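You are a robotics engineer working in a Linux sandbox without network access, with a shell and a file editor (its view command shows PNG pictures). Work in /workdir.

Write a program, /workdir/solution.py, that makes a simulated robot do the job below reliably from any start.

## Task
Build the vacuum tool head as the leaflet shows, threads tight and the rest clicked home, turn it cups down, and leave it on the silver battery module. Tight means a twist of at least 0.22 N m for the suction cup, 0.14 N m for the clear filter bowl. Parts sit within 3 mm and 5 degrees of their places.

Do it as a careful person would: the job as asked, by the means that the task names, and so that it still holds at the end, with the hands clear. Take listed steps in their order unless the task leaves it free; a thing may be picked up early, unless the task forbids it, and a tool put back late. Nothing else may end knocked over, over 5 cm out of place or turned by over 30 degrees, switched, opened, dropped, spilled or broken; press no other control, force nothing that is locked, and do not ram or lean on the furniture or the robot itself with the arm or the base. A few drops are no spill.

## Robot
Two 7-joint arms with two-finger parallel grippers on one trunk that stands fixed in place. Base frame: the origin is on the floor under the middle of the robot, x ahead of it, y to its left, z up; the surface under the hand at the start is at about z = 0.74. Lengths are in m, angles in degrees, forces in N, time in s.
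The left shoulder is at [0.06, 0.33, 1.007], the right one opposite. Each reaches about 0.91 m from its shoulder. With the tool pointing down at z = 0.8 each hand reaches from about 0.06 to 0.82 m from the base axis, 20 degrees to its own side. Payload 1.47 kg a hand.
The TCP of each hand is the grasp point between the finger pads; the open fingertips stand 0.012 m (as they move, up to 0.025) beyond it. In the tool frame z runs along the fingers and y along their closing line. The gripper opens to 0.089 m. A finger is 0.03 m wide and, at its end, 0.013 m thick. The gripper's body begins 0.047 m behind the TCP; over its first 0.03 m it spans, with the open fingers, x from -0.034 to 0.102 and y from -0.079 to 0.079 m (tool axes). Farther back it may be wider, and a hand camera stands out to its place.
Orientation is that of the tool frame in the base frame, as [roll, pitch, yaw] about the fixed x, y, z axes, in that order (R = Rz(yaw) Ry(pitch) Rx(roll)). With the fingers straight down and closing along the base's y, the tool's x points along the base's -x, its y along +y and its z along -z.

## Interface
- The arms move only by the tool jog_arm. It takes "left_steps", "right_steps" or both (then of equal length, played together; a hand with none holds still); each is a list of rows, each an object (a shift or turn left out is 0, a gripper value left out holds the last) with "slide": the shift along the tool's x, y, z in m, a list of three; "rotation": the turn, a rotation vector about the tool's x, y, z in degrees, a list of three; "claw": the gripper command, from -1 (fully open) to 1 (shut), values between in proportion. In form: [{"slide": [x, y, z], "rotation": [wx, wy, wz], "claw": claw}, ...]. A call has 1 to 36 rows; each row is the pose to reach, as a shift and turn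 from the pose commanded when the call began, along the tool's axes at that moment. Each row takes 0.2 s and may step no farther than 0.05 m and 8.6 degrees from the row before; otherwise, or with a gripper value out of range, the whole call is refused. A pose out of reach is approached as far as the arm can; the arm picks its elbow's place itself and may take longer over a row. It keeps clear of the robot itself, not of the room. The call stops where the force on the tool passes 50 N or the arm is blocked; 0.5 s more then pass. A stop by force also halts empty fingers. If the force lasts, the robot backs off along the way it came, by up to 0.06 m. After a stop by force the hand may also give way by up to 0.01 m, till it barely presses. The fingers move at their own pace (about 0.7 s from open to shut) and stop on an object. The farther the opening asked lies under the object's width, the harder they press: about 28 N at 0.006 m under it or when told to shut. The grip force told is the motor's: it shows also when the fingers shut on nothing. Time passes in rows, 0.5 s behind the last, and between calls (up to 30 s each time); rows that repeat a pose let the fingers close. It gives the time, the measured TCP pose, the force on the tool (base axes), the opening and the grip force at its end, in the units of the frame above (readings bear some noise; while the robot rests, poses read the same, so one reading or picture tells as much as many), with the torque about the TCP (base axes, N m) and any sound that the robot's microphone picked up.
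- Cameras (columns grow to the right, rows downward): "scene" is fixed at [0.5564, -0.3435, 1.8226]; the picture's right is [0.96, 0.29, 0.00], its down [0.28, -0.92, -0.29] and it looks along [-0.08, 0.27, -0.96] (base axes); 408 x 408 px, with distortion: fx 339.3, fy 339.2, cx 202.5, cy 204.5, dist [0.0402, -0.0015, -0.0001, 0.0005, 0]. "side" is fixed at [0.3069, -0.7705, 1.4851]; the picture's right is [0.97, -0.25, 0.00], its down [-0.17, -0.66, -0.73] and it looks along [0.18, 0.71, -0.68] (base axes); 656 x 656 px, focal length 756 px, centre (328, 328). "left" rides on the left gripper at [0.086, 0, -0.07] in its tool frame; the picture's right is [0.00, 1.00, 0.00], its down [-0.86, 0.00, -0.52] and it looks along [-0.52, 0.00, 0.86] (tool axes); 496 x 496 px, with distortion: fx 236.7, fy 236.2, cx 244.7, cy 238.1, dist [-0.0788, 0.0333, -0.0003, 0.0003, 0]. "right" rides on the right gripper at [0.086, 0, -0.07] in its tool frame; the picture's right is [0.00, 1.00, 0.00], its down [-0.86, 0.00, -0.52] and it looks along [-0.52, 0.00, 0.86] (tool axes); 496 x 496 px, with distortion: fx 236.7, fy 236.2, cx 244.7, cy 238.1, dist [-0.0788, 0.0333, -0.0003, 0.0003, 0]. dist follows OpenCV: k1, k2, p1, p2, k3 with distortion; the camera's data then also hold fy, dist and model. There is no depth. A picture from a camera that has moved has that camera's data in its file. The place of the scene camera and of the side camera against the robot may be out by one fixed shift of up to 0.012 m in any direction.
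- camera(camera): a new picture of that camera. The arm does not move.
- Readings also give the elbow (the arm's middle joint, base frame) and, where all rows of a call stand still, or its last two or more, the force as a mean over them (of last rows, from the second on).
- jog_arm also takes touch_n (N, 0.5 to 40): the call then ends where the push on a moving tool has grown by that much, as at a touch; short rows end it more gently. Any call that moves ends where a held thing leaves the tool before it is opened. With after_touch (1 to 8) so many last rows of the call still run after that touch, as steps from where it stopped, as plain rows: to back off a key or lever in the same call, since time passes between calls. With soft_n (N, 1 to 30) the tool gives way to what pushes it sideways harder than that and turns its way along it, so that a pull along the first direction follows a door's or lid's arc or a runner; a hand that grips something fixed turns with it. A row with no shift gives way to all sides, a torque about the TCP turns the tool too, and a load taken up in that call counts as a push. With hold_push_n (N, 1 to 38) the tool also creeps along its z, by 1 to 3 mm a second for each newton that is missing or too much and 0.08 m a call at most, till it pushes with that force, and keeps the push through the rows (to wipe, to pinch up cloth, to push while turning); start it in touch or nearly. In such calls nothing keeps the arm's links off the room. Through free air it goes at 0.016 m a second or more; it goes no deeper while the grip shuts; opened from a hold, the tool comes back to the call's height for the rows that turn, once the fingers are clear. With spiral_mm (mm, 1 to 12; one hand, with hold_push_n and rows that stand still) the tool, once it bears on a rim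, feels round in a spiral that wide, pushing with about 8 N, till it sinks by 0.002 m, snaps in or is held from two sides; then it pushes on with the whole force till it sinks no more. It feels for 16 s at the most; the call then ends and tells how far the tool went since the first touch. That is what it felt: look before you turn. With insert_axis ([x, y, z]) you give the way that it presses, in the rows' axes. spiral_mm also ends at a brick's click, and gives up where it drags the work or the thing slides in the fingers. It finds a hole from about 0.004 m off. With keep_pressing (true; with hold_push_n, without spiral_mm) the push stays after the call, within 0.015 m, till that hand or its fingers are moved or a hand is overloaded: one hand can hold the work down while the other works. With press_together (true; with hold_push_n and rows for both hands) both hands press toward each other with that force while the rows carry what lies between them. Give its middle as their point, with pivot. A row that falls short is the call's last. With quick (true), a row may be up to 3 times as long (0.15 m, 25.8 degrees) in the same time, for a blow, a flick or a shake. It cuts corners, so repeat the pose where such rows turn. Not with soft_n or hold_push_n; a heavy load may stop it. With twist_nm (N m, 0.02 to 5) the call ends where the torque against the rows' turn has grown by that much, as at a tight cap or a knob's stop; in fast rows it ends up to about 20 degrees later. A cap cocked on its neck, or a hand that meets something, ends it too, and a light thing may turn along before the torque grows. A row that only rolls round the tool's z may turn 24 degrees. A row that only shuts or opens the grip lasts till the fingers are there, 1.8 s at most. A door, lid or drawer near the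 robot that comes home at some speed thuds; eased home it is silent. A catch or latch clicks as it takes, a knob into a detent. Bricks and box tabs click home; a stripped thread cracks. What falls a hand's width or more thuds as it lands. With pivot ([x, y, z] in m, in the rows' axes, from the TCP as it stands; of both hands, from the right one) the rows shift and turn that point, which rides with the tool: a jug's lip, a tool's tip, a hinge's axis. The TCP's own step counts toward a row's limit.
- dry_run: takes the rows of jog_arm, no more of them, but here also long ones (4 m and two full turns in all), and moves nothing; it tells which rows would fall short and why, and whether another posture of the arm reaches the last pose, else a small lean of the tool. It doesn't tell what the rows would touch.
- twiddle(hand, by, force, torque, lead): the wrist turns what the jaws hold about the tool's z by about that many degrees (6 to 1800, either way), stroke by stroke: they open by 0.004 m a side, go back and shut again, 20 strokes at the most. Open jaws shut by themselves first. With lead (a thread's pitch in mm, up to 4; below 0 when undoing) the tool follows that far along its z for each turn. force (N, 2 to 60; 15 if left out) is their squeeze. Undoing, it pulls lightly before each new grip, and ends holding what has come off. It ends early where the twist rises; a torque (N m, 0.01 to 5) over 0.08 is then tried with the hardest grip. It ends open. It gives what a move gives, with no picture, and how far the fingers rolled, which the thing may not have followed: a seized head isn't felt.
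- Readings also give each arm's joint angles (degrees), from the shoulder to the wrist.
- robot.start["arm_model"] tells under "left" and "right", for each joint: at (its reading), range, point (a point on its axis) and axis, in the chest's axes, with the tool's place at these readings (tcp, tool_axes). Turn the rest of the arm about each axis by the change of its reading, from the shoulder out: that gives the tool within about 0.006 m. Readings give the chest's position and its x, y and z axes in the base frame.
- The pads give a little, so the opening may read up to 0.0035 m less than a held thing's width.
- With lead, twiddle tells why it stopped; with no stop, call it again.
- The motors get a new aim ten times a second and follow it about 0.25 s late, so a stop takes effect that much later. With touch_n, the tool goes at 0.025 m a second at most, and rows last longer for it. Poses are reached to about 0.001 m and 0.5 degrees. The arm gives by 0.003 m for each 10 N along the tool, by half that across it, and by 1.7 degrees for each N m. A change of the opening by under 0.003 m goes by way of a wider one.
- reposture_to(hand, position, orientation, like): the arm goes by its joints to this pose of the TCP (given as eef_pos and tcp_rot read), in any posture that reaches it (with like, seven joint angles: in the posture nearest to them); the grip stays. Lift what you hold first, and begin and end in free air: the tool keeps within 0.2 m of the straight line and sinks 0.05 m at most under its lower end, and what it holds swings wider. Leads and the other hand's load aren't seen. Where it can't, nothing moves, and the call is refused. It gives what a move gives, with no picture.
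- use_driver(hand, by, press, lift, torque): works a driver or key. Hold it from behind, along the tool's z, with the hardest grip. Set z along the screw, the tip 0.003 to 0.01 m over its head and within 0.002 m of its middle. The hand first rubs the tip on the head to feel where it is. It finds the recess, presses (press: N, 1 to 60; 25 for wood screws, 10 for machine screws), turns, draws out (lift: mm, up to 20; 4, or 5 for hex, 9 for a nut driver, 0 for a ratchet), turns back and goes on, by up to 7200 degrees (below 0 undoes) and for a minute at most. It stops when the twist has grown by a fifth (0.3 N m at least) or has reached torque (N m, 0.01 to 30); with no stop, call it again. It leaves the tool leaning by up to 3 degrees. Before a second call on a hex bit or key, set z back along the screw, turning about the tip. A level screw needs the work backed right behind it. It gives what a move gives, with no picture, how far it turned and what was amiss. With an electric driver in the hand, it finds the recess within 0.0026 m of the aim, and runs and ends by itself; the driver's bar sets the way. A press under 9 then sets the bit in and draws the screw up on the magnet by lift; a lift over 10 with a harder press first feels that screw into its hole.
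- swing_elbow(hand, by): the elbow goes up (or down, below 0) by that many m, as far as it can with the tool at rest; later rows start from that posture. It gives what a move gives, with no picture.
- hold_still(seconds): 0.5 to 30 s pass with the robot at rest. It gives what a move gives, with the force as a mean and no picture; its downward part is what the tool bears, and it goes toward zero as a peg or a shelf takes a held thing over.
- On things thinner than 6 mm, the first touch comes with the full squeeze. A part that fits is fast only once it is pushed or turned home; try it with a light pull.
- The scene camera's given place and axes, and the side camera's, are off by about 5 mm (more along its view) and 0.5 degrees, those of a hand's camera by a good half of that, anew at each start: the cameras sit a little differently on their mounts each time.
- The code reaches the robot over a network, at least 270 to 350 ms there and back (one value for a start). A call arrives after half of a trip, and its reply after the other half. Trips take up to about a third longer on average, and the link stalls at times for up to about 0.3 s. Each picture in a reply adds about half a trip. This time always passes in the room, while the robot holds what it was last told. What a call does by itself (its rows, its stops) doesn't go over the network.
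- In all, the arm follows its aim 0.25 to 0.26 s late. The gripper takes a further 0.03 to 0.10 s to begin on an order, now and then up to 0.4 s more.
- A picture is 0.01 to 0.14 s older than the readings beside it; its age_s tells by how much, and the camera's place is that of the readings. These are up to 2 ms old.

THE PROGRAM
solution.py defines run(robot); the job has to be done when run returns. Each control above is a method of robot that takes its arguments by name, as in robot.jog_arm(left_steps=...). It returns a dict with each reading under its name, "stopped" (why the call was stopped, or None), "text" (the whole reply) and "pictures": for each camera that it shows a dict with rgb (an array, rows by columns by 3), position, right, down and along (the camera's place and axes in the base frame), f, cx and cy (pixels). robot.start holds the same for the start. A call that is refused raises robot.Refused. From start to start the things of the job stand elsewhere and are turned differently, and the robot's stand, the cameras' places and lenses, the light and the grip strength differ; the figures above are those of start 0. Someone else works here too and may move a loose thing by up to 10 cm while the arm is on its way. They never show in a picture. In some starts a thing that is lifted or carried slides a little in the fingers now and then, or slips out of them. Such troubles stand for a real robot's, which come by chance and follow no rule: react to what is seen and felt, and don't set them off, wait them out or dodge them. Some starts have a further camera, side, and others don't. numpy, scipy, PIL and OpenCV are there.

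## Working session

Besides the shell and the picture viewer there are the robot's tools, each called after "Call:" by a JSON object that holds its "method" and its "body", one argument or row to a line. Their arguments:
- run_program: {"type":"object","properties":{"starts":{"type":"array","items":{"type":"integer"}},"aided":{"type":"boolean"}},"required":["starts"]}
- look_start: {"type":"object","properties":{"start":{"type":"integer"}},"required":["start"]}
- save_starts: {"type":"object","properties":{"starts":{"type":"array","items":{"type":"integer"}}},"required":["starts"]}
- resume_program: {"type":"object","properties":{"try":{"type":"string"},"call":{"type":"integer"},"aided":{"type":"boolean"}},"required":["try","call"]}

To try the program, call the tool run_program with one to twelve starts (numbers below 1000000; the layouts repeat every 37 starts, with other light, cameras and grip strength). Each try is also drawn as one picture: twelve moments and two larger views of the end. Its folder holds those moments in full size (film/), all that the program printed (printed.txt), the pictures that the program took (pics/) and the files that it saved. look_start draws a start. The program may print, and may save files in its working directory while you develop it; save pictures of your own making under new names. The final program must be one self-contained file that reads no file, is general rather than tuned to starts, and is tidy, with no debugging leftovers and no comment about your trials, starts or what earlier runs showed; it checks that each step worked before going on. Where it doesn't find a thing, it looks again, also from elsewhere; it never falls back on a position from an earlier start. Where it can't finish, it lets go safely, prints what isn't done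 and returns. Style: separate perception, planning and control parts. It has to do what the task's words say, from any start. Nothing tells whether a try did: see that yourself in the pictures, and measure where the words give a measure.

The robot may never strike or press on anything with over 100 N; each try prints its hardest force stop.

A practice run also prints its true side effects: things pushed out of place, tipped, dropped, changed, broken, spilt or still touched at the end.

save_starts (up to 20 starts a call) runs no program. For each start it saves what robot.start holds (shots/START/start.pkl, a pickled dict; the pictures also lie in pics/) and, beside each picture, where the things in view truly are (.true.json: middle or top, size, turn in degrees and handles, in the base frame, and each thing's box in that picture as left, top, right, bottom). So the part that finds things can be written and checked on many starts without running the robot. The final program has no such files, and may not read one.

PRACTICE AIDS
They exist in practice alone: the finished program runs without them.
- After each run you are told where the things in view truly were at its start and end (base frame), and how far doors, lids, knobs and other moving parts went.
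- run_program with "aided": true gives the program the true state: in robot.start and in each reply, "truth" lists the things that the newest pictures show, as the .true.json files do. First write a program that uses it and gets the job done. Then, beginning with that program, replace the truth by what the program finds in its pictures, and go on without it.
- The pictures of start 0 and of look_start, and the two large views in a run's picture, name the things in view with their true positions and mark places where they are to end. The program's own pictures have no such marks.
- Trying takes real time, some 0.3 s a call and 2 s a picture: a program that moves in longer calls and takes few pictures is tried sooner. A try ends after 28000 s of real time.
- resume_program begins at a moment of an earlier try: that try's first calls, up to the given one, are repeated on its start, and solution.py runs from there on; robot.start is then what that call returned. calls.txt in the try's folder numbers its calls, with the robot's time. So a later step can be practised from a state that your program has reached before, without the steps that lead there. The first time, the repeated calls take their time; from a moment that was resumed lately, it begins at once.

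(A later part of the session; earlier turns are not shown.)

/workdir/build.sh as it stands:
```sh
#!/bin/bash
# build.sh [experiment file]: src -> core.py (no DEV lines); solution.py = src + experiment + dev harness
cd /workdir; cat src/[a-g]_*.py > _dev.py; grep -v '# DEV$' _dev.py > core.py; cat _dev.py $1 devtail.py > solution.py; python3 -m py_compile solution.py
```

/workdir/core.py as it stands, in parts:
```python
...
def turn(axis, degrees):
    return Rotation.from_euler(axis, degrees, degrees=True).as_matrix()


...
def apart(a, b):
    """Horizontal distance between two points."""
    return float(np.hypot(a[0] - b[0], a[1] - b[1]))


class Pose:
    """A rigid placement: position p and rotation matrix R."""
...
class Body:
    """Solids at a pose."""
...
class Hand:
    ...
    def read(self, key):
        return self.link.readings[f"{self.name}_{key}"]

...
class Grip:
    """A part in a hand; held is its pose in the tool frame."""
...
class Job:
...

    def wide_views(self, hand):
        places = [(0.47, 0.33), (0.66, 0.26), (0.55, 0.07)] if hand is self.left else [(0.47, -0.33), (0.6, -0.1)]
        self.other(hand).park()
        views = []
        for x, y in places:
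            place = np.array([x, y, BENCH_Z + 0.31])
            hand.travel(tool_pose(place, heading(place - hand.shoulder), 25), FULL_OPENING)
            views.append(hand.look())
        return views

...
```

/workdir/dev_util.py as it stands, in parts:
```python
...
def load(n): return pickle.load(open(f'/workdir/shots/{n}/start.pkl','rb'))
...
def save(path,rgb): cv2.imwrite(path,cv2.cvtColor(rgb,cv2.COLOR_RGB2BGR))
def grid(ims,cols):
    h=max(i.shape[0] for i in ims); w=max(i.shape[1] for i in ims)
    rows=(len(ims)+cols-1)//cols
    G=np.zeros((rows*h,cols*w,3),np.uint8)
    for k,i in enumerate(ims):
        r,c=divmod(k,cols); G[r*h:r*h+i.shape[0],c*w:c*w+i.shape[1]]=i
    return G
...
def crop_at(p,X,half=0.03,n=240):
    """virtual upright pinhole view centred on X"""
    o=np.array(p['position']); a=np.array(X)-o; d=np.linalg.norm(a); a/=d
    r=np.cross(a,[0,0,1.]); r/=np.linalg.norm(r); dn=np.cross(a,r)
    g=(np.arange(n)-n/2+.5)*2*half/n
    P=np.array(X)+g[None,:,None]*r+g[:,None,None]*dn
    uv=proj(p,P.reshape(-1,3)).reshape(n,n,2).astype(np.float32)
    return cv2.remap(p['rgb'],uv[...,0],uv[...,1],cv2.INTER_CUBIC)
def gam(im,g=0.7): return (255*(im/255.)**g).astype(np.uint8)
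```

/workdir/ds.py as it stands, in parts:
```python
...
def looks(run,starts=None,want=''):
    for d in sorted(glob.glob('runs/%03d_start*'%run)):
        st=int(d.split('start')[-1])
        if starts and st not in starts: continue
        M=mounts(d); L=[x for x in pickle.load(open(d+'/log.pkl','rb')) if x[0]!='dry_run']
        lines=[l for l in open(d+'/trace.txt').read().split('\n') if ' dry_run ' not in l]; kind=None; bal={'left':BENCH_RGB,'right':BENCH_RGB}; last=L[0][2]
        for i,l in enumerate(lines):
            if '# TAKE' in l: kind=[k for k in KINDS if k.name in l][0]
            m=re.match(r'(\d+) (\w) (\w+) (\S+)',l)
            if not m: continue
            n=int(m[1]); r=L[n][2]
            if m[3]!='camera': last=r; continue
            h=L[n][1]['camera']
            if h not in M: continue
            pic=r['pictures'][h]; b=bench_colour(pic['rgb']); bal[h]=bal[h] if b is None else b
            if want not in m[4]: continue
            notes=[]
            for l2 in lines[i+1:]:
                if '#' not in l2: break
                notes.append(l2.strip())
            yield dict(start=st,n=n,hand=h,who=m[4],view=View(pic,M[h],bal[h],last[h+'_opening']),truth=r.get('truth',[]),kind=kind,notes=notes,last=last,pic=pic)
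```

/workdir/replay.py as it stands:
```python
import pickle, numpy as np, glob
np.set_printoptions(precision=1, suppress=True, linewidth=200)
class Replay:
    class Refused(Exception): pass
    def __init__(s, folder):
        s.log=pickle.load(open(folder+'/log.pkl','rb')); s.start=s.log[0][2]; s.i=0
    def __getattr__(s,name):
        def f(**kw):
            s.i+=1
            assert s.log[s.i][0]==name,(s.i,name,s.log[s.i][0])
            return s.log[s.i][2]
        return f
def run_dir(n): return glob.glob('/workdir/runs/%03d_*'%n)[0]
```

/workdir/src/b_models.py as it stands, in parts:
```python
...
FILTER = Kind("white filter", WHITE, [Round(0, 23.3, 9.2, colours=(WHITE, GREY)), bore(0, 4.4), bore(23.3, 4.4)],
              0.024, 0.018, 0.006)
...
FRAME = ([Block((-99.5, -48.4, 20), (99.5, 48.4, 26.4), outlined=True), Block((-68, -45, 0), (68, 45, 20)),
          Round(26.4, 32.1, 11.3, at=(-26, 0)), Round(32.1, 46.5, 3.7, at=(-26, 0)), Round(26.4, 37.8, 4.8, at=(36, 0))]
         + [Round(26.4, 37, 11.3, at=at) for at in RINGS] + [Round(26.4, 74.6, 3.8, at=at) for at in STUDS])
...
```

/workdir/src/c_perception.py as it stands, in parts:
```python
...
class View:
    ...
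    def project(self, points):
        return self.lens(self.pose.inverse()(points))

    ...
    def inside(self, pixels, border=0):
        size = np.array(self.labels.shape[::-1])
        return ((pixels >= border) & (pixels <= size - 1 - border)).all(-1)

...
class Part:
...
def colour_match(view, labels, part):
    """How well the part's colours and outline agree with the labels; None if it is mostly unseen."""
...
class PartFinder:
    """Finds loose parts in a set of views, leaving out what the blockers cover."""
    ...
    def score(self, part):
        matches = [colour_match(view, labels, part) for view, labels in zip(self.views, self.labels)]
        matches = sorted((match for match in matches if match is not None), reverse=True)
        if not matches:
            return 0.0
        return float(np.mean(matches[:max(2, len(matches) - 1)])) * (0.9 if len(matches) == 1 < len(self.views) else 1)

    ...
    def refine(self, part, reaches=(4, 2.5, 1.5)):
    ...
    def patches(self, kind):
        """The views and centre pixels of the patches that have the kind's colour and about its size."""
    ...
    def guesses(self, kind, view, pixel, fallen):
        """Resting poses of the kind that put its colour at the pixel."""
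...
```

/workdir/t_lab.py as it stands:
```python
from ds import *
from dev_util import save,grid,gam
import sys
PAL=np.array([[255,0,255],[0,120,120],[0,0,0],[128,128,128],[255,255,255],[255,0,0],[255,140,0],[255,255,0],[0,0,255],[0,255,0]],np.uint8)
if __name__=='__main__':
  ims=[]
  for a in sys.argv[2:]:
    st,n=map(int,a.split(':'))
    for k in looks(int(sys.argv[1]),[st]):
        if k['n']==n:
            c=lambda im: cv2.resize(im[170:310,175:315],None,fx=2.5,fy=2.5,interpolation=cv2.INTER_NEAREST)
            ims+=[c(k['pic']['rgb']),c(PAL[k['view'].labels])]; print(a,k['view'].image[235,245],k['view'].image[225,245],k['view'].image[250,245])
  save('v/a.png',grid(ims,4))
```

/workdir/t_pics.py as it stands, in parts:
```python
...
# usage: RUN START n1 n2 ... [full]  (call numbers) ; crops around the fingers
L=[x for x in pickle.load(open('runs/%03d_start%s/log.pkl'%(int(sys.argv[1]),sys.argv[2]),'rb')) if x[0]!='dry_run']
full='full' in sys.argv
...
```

```bash
cd /workdir
cat t_survey.py; grep '#' runs/021_start33/trace.txt | head -30 | cut -c1-150; ls runs
```

```text
import sys,time; from core import *; import dev_util as D
PAL=np.array([[255,0,255],[0,110,110],[0,0,0],[128,128,128],[255,255,255],[255,0,0],[255,140,0],[255,255,0],[0,0,255],[60,0,60]],np.uint8)
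fa=lambda p:[Body(FRAME,p)]
if __name__=='__main__':
  ims=[]
  for n in (0,9,20,10):
    s=D.load(n); v=View(s['pictures']['left'],Mount(),bench_colour(s['pictures']['left']['rgb']),0.089); ims+=[PAL[v.masked_labels([])][:400]]
  for k in (0,6,13,22):
    p=D.pk('runs/005_start0/v%02d.pkl'%k); v=View(p,Mount(),bench_colour(p['rgb']),0.089); ims+=[PAL[v.masked_labels([])][:400]]
  D.save('v/a.png',D.grid(ims,4))
  for n in range(37):
    s=D.load(n); T=D.truth(n); t0=time.time()
    V=[View(s['pictures'][c],Mount(),bench_colour(s['pictures'][c]['rgb']),0.089) for c in ('left','right')]
    out=[]
    for vs in ([V[0]],[V[1]],V):
        f=search_frame(vs,fa); m=search_module(vs)
        out.append('F none' if f is None else 'F %4.1f %4.0f'%(apart(f.p,T[1]['centre'])*1e3,wrap(f.yaw-T[1]['yaw'])))
        out.append('M none' if m is None else 'M %4.1f %3.0f'%(apart(m.p,T[0]['top'])*1e3,wrap(2*(m.yaw-90))/2))
    print(n,' | '.join(out),'%.1f'%(time.time()-t0))
   # calibrated right [-1.75  2.34 -1.72] [557.28 139.46 740.  ] -98.36426786565735 0.8931149840354919
   # calibrated left [ 0.26 -0.34  7.42] [556.71 140.34 740.  ] -98.26909270525758 0.8995459675788879
   # found yellow ejector [735.78 -55.92 757.5 ] 1.00 [0. 0. 1.]
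   # found clear filter bowl [604.11 466.66 759.  ] 0.99 [0. 0. 1.]
   # found suction cup [629.15 336.7  758.  ] 0.99 [0. 0. 1.]
   # found suction cup [471.22 450.37 758.  ] 0.98 [0. 0. 1.]
   # found suction cup [827.51  89.83 758.  ] 0.97 [0. 0. 1.]
   # found black silencer [558.02 444.57 752.  ] 0.92 [0. 0. 1.]
   # found suction cup [698.86  21.2  758.  ] 0.91 [0. 0. 1.]
   # found orange tipped sensor [698.65 190.99 758.  ] 0.91 [0. 0. 1.]
   # found red spacer [620.82  -5.21 760.01] 0.89 [0. 0. 1.]
   # found orange tipped sensor [835.36 165.03 758.  ] 0.89 [0. 0. 1.]
   # found red spacer [482.19 308.58 760.01] 0.87 [0. 0. 1.]
   # found red spacer [523.72 338.81 760.01] 0.87 [0. 0. 1.]
   # found red spacer [696.14 118.14 760.01] 0.81 [0. 0. 1.]
   # SETBACK no white filter can be reached
   # module None y-90.0 tNone None frame [0.558, 0.14, 0.778] y-98.0 t0 [0.74, 0.816] spacer [0.525, 0.338, 0.76] y-149.0 t0 [0.74, 0.78] spacer [0.48
   # found yellow ejector [735.77 -55.86 757.5 ] 1.00 [0. 0. 1.]
   # found suction cup [472.06 450.27 758.  ] 1.00 [0. 0. 1.]
   # found suction cup [629.28 336.33 758.  ] 0.99 [0. 0. 1.]
   # found suction cup [698.71  21.05 758.  ] 0.98 [0. 0. 1.]
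   # found suction cup [827.44  89.76 758.  ] 0.97 [0. 0. 1.]
   # found black silencer [558.51 443.85 752.  ] 0.95 [0. 0. 1.]
   # found clear filter bowl [605.62 467.25 759.  ] 0.92 [0. 0. 1.]
   # found orange tipped sensor [835.27 165.21 758.  ] 0.90 [0. 0. 1.]
   # found orange tipped sensor [698.68 190.8  758.  ] 0.90 [0. 0. 1.]
   # found red spacer [620.73  -5.17 760.01] 0.89 [0. 0. 1.]
   # found red spacer [523.81 338.57 760.01] 0.88 [0. 0. 1.]
   # found red spacer [696.06 117.99 760.01] 0.81 [0. 0. 1.]
   # SETBACK no white filter can be reached
003_start0
004_start0
005_start0
006_start0
007_start0
008_start0
009_start0
009_start20
009_start9
010_start0
011_start0
012_start0
013_start0
014_start0
015_start0
016_start0
017_start0
018_start1
018_start20
018_start34
018_start6
019_start0
019_start20
019_start8
020_start0
020_start10
020_start13
020_start17
020_start2
020_start20
020_start29
020_start33
020_start6
020_start9
021_start1
021_start12
021_start13
021_start17
021_start3
021_start33
021_start4
021_start7
021_start8
```

```bash
cd /workdir && cat > t_f.py <<'E'
from ds import *
from dev_util import save,grid,gam
from t_lab import PAL
import sys
run,st=int(sys.argv[1]),int(sys.argv[2])
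K=[k for k in looks(run,[st],'wide_views')][:5]
ims=[]
T=[t for k in K for t in k['truth'] if 'filter' in t['name'] and 'bowl' not in t['name']][0]; print(T)
c=np.array(T['centre'])
fr=[t for k in K for t in k['truth'] if 'frame' in t['name']][0]
fix=[Body(FRAME,Pose((*fr['centre'][:2],0.74),turn('z',fr['yaw'])))]
F=PartFinder([k['view'] for k in K],fix)
for k,lab in zip(K,F.labels):
    v=k['view']; u=np.rint(v.project(c)).astype(int)
    p=Part(FILTER,Pose((*c[:2],0.74)))
    print(k['n'],u,colour_match(v,lab,p))
    if v.inside(u,20):
        cr=lambda im: cv2.resize(im[u[1]-20:u[1]+20,u[0]-20:u[0]+20],None,fx=6,fy=6,interpolation=cv2.INTER_NEAREST)
        ims+=[cr(k['pic']['rgb']),cr(PAL[lab])]
save('v/a.png',grid(ims,4))
for v,px in F.patches(FILTER):
    g=list(F.guesses(FILTER,v,px,False))[0]
    if apart(g.middle,c)<0.03:
        r=F.refine(g); print(px,(g.middle-c)*1000,F.score(g),(r.middle-c)*1000,r.score,F.score(r))
r=F.refine(p); print((r.middle-c)*1000,r.score,F.score(r))
E
./build.sh && python3 t_f.py 21 33
```

```text
{'name': 'white filter', 'centre': [0.457, 0.06, 0.752], 'size': [0.018, 0.017, 0.024], 'yaw': 111.0, 'tilt': 0, 'foot_top_z': [0.74, 0.764]}
4 [ 25 248] 0.7681159420289855
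6 [130 279] None
16 [405 251] 0.9745762711864406
18 [367 341] None
20 [278 287] 0.8194444444444444
[ 19.93 250.07] [-3.31  9.19  0.01] 0.6013661872071483 [-1.18  5.4   0.01] 0.5155031132725187 0.763826188572483
[409.93 252.74] [-2.69 -9.13  0.01] 0.5626636353778489 [-0.77 -7.43  0.01] 0.3470730041404897 0.6301880111193308
[279.91 290.71] [-7.3  -0.74  0.01] 0.5976514946154414 [-5.06  0.12  0.01] 0.4909279210977084 0.7303018684319467
[ 0.25 -0.38  0.  ] 0.8833920316971164 0.8833920316971164
```

View /workdir/v/a.png

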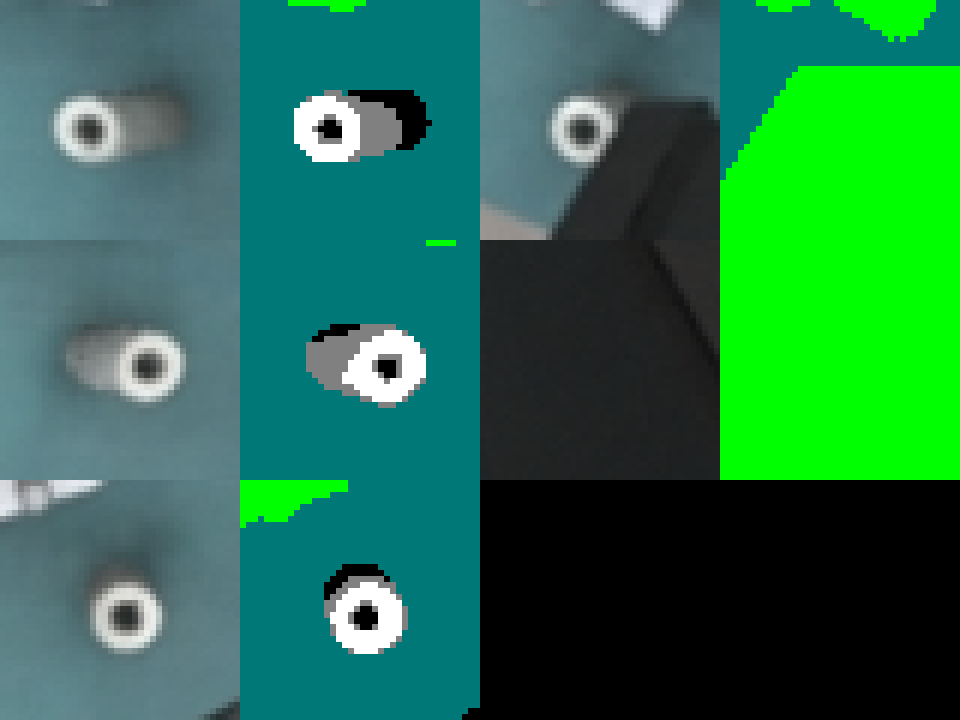

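```bash
cd /workdir && grep -n "left the tool" runs/*/trace.txt | grep -v '#' | cut -c1-330; echo; grep -h "in hand" runs/02[01]*/trace.txt | awk '{gsub(/[\[\]]/," "); if ($6>2.5||$6<-2.5||$4>1.2||$4<-1.2) print}' | head -20; grep -c TAKE runs/02[01]*/trace.txt
```

```text
runs/020_start33/trace.txt:303:217 l jog_arm take>rise>move  t=494 p[483.2 308.8 909.5] r[179.8, 0.0, -2.5] F[-0.3  0.3 -0.2] T[-0.03, 0.01, -0.02] o0.0 g23  stopped in row 9 (left hand): the held thing left the tool; the comman
runs/020_start9/trace.txt:247:170 r jog_arm set_down>travel>move {'touch_n': 6} t=422 p[ 672.1 -102.1  861.9] r[-180.0, -25.1, 20.7] F[0.3 0.4 0. ] T[0.01, -0.01, -0.02] o0.1 g18 heard: thud stopped in row 6 (right hand): the held thing left the tool; the comma
runs/021_start12/trace.txt:118:79 r jog_arm drops>travel>move {'touch_n': 6} t=197 p[471.3  -1.8 879.4] r[-179.9, -14.8, 0.0] F[ 0.2 -0.1  0.2] T[0.03, 0.02, 0.0] o0.0 g22  stopped in row 4 (right hand): the held thing left the tool; the comma

   # in hand  0.22 0.04 9.48  tilt -0.3 0.43 93
   # in hand   0.31 -0.02  6.39  tilt 0.1 0.88 106
   # in hand  -0.2  -0.12  3.55  tilt -0.3 0.67 63
   # in hand  -0.38 -0.24  6.96  tilt 1.0 0.70 68
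   # in hand  -0.63 -0.04  6.06  tilt 0.4 0.72 64
   # in hand   1.21 -0.11 -1.    tilt 0.1 0.88 90
   # in hand   1.48 -0.08 -0.92  tilt 0.0 0.95 87
   # in hand   1.23 -0.17  3.21  tilt 0.5 0.80 212
   # in hand   1.33  0.34 -1.01  tilt 0.0 0.95 112
   # in hand   1.32  0.35 -1.09  tilt 0.0 0.97 104
   # in hand   1.23  0.44 -1.39  tilt -0.1 0.95 111
   # in hand  0.34 0.51 2.88  tilt 0.2 0.88 204
runs/020_start0/trace.txt:14
runs/020_start10/trace.txt:15
runs/020_start13/trace.txt:4
runs/020_start17/trace.txt:3
runs/020_start2/trace.txt:16
runs/020_start20/trace.txt:17
runs/020_start29/trace.txt:18
runs/020_start33/trace.txt:17
runs/020_start6/trace.txt:19
runs/020_start9/trace.txt:4
runs/021_start1/trace.txt:8
runs/021_start12/trace.txt:8
runs/021_start13/trace.txt:14
runs/021_start17/trace.txt:17
runs/021_start3/trace.txt:8
runs/021_start33/trace.txt:0
runs/021_start4/trace.txt:8
runs/021_start7/trace.txt:8
runs/021_start8/trace.txt:8
```

```bash
cd /workdir && cat > t_close.py <<'E'
import pickle,glob,re,sys,ast
from dev_util import *
ims=[]
for st in sys.argv[2:]:
    d='runs/%03d_start%s'%(int(sys.argv[1]),st)
    L=[x for x in pickle.load(open(d+'/log.pkl','rb')) if x[0]!='dry_run']
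    lines=open(d+'/trace.txt').read().split('\n')
    for i,l in enumerate(lines):
        if '# CLOSE' in l:
            n=int(lines[i-1].split()[0]); p=list(L[n][2]['pictures'].values())[0]
            c=ast.literal_eval(re.search(r'\[.*\]',l)[0])
            im=gam(crop_at(p,c,0.04,150),0.75); cv2.putText(im,st+' '+' '.join(l.split()[-2:]),(2,12),0,.4,(255,255,0),1); ims.append(im)
save('v/a.png',grid(ims,8))
E
python3 t_close.py 21 1 3 4 7 8 12
```

```text
(no output)
```

View /workdir/v/a.png

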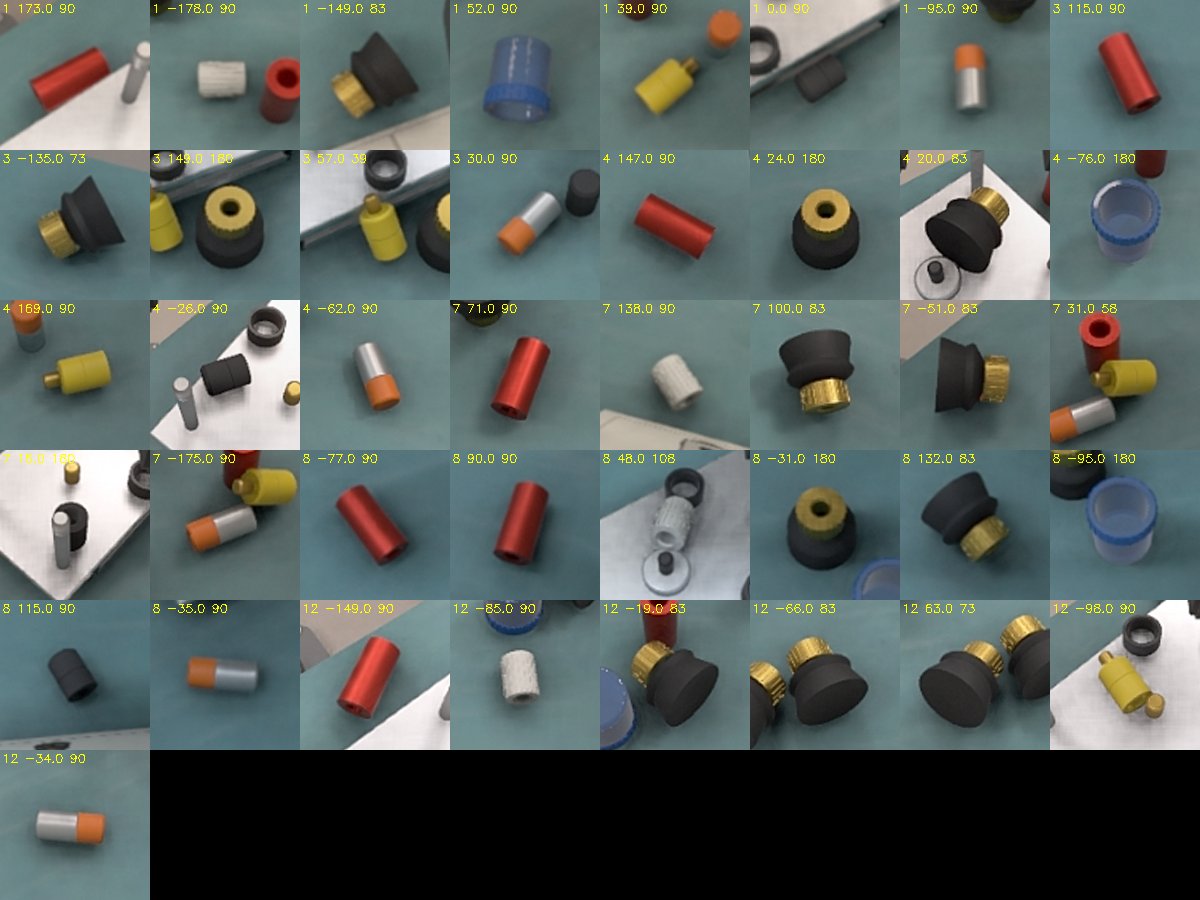

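```bash
cd /workdir
for s in 0 2 6 29 10 20; do echo == $s; grep -B1 -E 'stroke .* snug True' runs/020_start$s/trace.txt | grep -v '^--' | sed -E 's/.*(T\[[^]]*\] o[0-9.]+ g[0-9]+).*/\1/' | cut -c1-110 | paste - - ; done; grep -h twiddle runs/*/trace.txt | cut -c1-420; for d in runs/02[01]*; do echo -n "$d "; grep 'take>grasp' $d/trace.txt | sed -E 's/.* g([0-9]+).*/\1/' | tr '\n' ' '; echo; done
```

```text
== 0
T[0.0, 0.03, -0.04] o31.4 g25	   # stroke 17 to go 40 snug True stopped True [-0.1, -0.4, 1.2] [0.0, 0.03, -0.04] z 804.9 
T[0.04, -0.09, 0.0] o39.3 g28	   # stroke 16 to go 0 snug True stopped True [-0.1, -1.0, -0.2] [0.04, -0.09, 0.0] z 844.9 
T[-0.14, 0.05, 0.0] o37.8 g28	   # stroke 13 to go 0 snug True stopped True [-1.2, 0.4, 1.9] [-0.14, 0.05, 0.0] z 845.6 
T[-0.03, -0.06, -0.11] o38.2 g28	   # stroke 19 to go 0 snug True stopped True [1.4, 0.7, -0.1] [-0.03, -0.06, -0.11] z 845.0 
T[-0.07, -0.03, 0.13] o38.8 g28	   # stroke 15 to go 0 snug True stopped True [-2.0, 1.0, -0.1] [-0.07, -0.03, 0.13] z 843.8 
== 2
T[0.0, -0.02, 0.0] o31.3 g20	   # stroke 13 to go 35 snug True stopped True [-0.7, 0.0, -0.3] [0.0, -0.02, 0.0] z 805.0 
T[0.03, -0.02, -0.12] o38.1 g19	   # stroke 18 to go 0 snug True stopped True [0.1, -0.4, -0.2] [0.03, -0.02, -0.12] z 844.8 
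T[-0.08, 0.04, 0.0] o39.5 g20	   # stroke 14 to go 0 snug True stopped True [0.1, 0.0, 0.0] [-0.08, 0.04, 0.0] z 845.0 
T[-0.12, -0.04, 0.0] o38.6 g20	   # stroke 38 to go 0 snug True stopped True [-0.1, -0.1, 0.4] [-0.12, -0.04, 0.0] z 844.5 
T[0.01, 0.01, -0.06] o39.3 g20	   # stroke 15 to go 0 snug True stopped True [0.0, -0.4, -0.1] [0.01, 0.01, -0.06] z 845.6 
== 6
T[-0.03, -0.03, -0.02] o32.5 g28	   # stroke 13 to go 40 snug True stopped True [-0.2, 1.1, 0.5] [-0.03, -0.03, -0.02] z 805.2 
T[-0.05, 0.01, 0.01] o38.3 g28	   # stroke 18 to go 0 snug True stopped True [0.2, 0.3, 0.7] [-0.05, 0.01, 0.01] z 844.6 
T[0.08, -0.05, -0.11] o38.8 g28	   # stroke 12 to go 0 snug True stopped True [-1.9, 0.5, 1.3] [0.08, -0.05, -0.11] z 844.9 
T[-0.02, 0.06, -0.1] o39.1 g28	   # stroke 12 to go 0 snug True stopped True [0.7, 2.0, 1.5] [-0.02, 0.06, -0.1] z 844.8 
T[0.04, -0.06, -0.21] o38.6 g28	   # stroke 18 to go 0 snug True stopped True [0.4, -0.4, 0.8] [0.04, -0.06, -0.21] z 845.0 
== 29
T[0.01, 0.01, -0.03] o32.9 g28	   # stroke 11 to go 44 snug True stopped True [0.0, 0.3, 0.2] [0.01, 0.01, -0.03] z 804.7 
T[0.02, 0.05, -0.09] o39.3 g28	   # stroke 16 to go 0 snug True stopped True [-0.4, -1.4, 0.5] [0.02, 0.05, -0.09] z 844.8 
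T[0.04, -0.24, 0.06] o38.4 g28	   # stroke 17 to go 0 snug True stopped True [0.8, 0.1, -0.1] [0.04, -0.24, 0.06] z 844.6 
T[0.08, -0.32, 0.19] o39.2 g28	   # stroke 14 to go 0 snug True stopped True [-2.9, -0.8, 1.7] [0.08, -0.32, 0.19] z 844.4 
T[0.07, 0.04, 0.1] o38.1 g28	   # stroke 21 to go 0 snug True stopped True [-0.1, -1.1, 0.2] [0.07, 0.04, 0.1] z 844.9 
== 10
T[0.02, 0.02, -0.02] o31.3 g28	   # stroke 13 to go 41 snug True stopped True [-0.2, 0.6, 0.5] [0.02, 0.02, -0.02] z 805.6 
T[-0.03, 0.02, -0.08] o39.8 g28	   # stroke 16 to go 0 snug True stopped True [-0.6, 0.9, -0.1] [-0.03, 0.02, -0.08] z 844.9 
T[-0.02, -0.03, -0.01] o38.9 g28	   # stroke 16 to go 0 snug True stopped True [-0.1, -0.5, -0.2] [-0.02, -0.03, -0.01] z 844.8 
== 20
T[0.11, -0.01, -0.03] o32.8 g28	   # stroke 12 to go 36 snug True stopped True [0.5, -0.3, 1.0] [0.11, -0.01, -0.03] z 805.8 
57 l twiddle experiment {'by': 720, 'force': 15, 'torque': 0.05, 'lead': 2} t=165 p[487.4   7.2 808.7] r[179.6, -0.2, -176.5] F[ 0.1  0.1 -0.1] T[0.04, 0.02, -0.01] o47.5 g0 fingers rolled: 720.0 | strokes: 7
151 l twiddle tighten>screw_down {'by': 30, 'force': 60, 'torque': 0.4, 'lead': 1.25} t=333 p[447.4  68.2 845.4] r[179.6, 0.0, 28.6] F[-0.3  0.  -0. ] T[-0.01, -0.01, -0.01] o57.9 g0 fingers rolled: 1.0 | strokes: 2 | stopped: the twist at the wrist rose to the torque asked for the twist at the wrist rose to the torque asked for
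   # twiddle {'stopped': 'the twist at the wrist rose to the torque asked for', 'clock': 332.7, 'fingers rolled': 1.0, 'strokes': 2} 309/-103
133 r twiddle tighten>screw_down {'by': 30, 'force': 60, 'torque': 0.4, 'lead': 1.25} t=296 p[509.   26.3 845.3] r[-179.9, -0.5, 33.7] F[ 0.3 -0.2 -0.1] T[0.01, -0.03, -0.01] o58.1 g0 fingers rolled: 1.0 | strokes: 2 | stopped: the twist at the wrist rose to the torque asked for the twist at the wrist rose to the torque asked for
   # twiddle {'stopped': 'the twist at the wrist rose to the torque asked for', 'clock': 296.4, 'fingers rolled': 1.0, 'strokes': 2} 246/-8
138 r twiddle tighten>screw_down {'by': 30, 'force': 60, 'torque': 0.4, 'lead': 1.25} t=305 p[290.1  35.  846.1] r[179.9, -0.3, 54.1] F[ 0.1 -0.2 -0.1] T[0.01, 0.04, 0.0] o57.9 g0 fingers rolled: 1.0 | strokes: 2 | stopped: the twist at the wrist rose to the torque asked for the twist at the wrist rose to the torque asked for
   # twiddle {'stopped': 'the twist at the wrist rose to the torque asked for', 'clock': 305.2, 'fingers rolled': 1.0, 'strokes': 2} 233/-4
276 l twiddle tighten>screw_down {'by': 30, 'force': 60, 'torque': 0.4, 'lead': 1.5} t=572 p[353.   72.5 808. ] r[180.0, -0.1, -135.2] F[-0.2 -0.  -0.2] T[-0.01, 0.02, 0.01] o48.2 g0 fingers rolled: 1.0 | strokes: 2 | stopped: the twist at the wrist rose to the torque asked for the twist at the wrist rose to the torque asked for
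   # twiddle {'stopped': 'the twist at the wrist rose to the torque asked for', 'clock': 572.2, 'fingers rolled': 1.0, 'strokes': 2} 27/-11
runs/020_start0 28 28 28 28 28 28 28 28 28 28 28 28 28 28 
runs/020_start10 28 28 28 28 28 28 28 28 28 28 28 28 28 28 28 
runs/020_start13 27 27 26 
runs/020_start17 28 28 
runs/020_start2 20 20 20 20 20 20 20 20 20 20 20 20 20 20 20 20 
runs/020_start20 28 28 28 29 28 28 28 28 27 28 28 28 28 
runs/020_start29 28 28 28 28 28 28 28 28 28 28 28 28 28 28 28 29 28 
runs/020_start33 28 28 28 28 28 28 28 28 29 28 28 28 28 28 28 28 28 
runs/020_start6 28 28 28 28 28 28 28 28 28 28 28 28 28 28 28 28 28 28 28 
runs/020_start9 22 22 22 22 
runs/021_start1 28 28 28 28 28 28 28 
runs/021_start12 28 27 28 28 28 28 28 
runs/021_start13 26 28 27 27 27 27 26 26 27 27 27 26 27 27 
runs/021_start17 28 28 28 28 28 28 28 28 28 28 27 28 28 28 28 28 28 
runs/021_start3 28 28 28 28 28 28 28 
runs/021_start33 
runs/021_start4 28 28 28 28 28 28 28 28 
runs/021_start7 28 28 28 28 28 28 28 28 
runs/021_start8 28 28 28 28 28 28 28 
```

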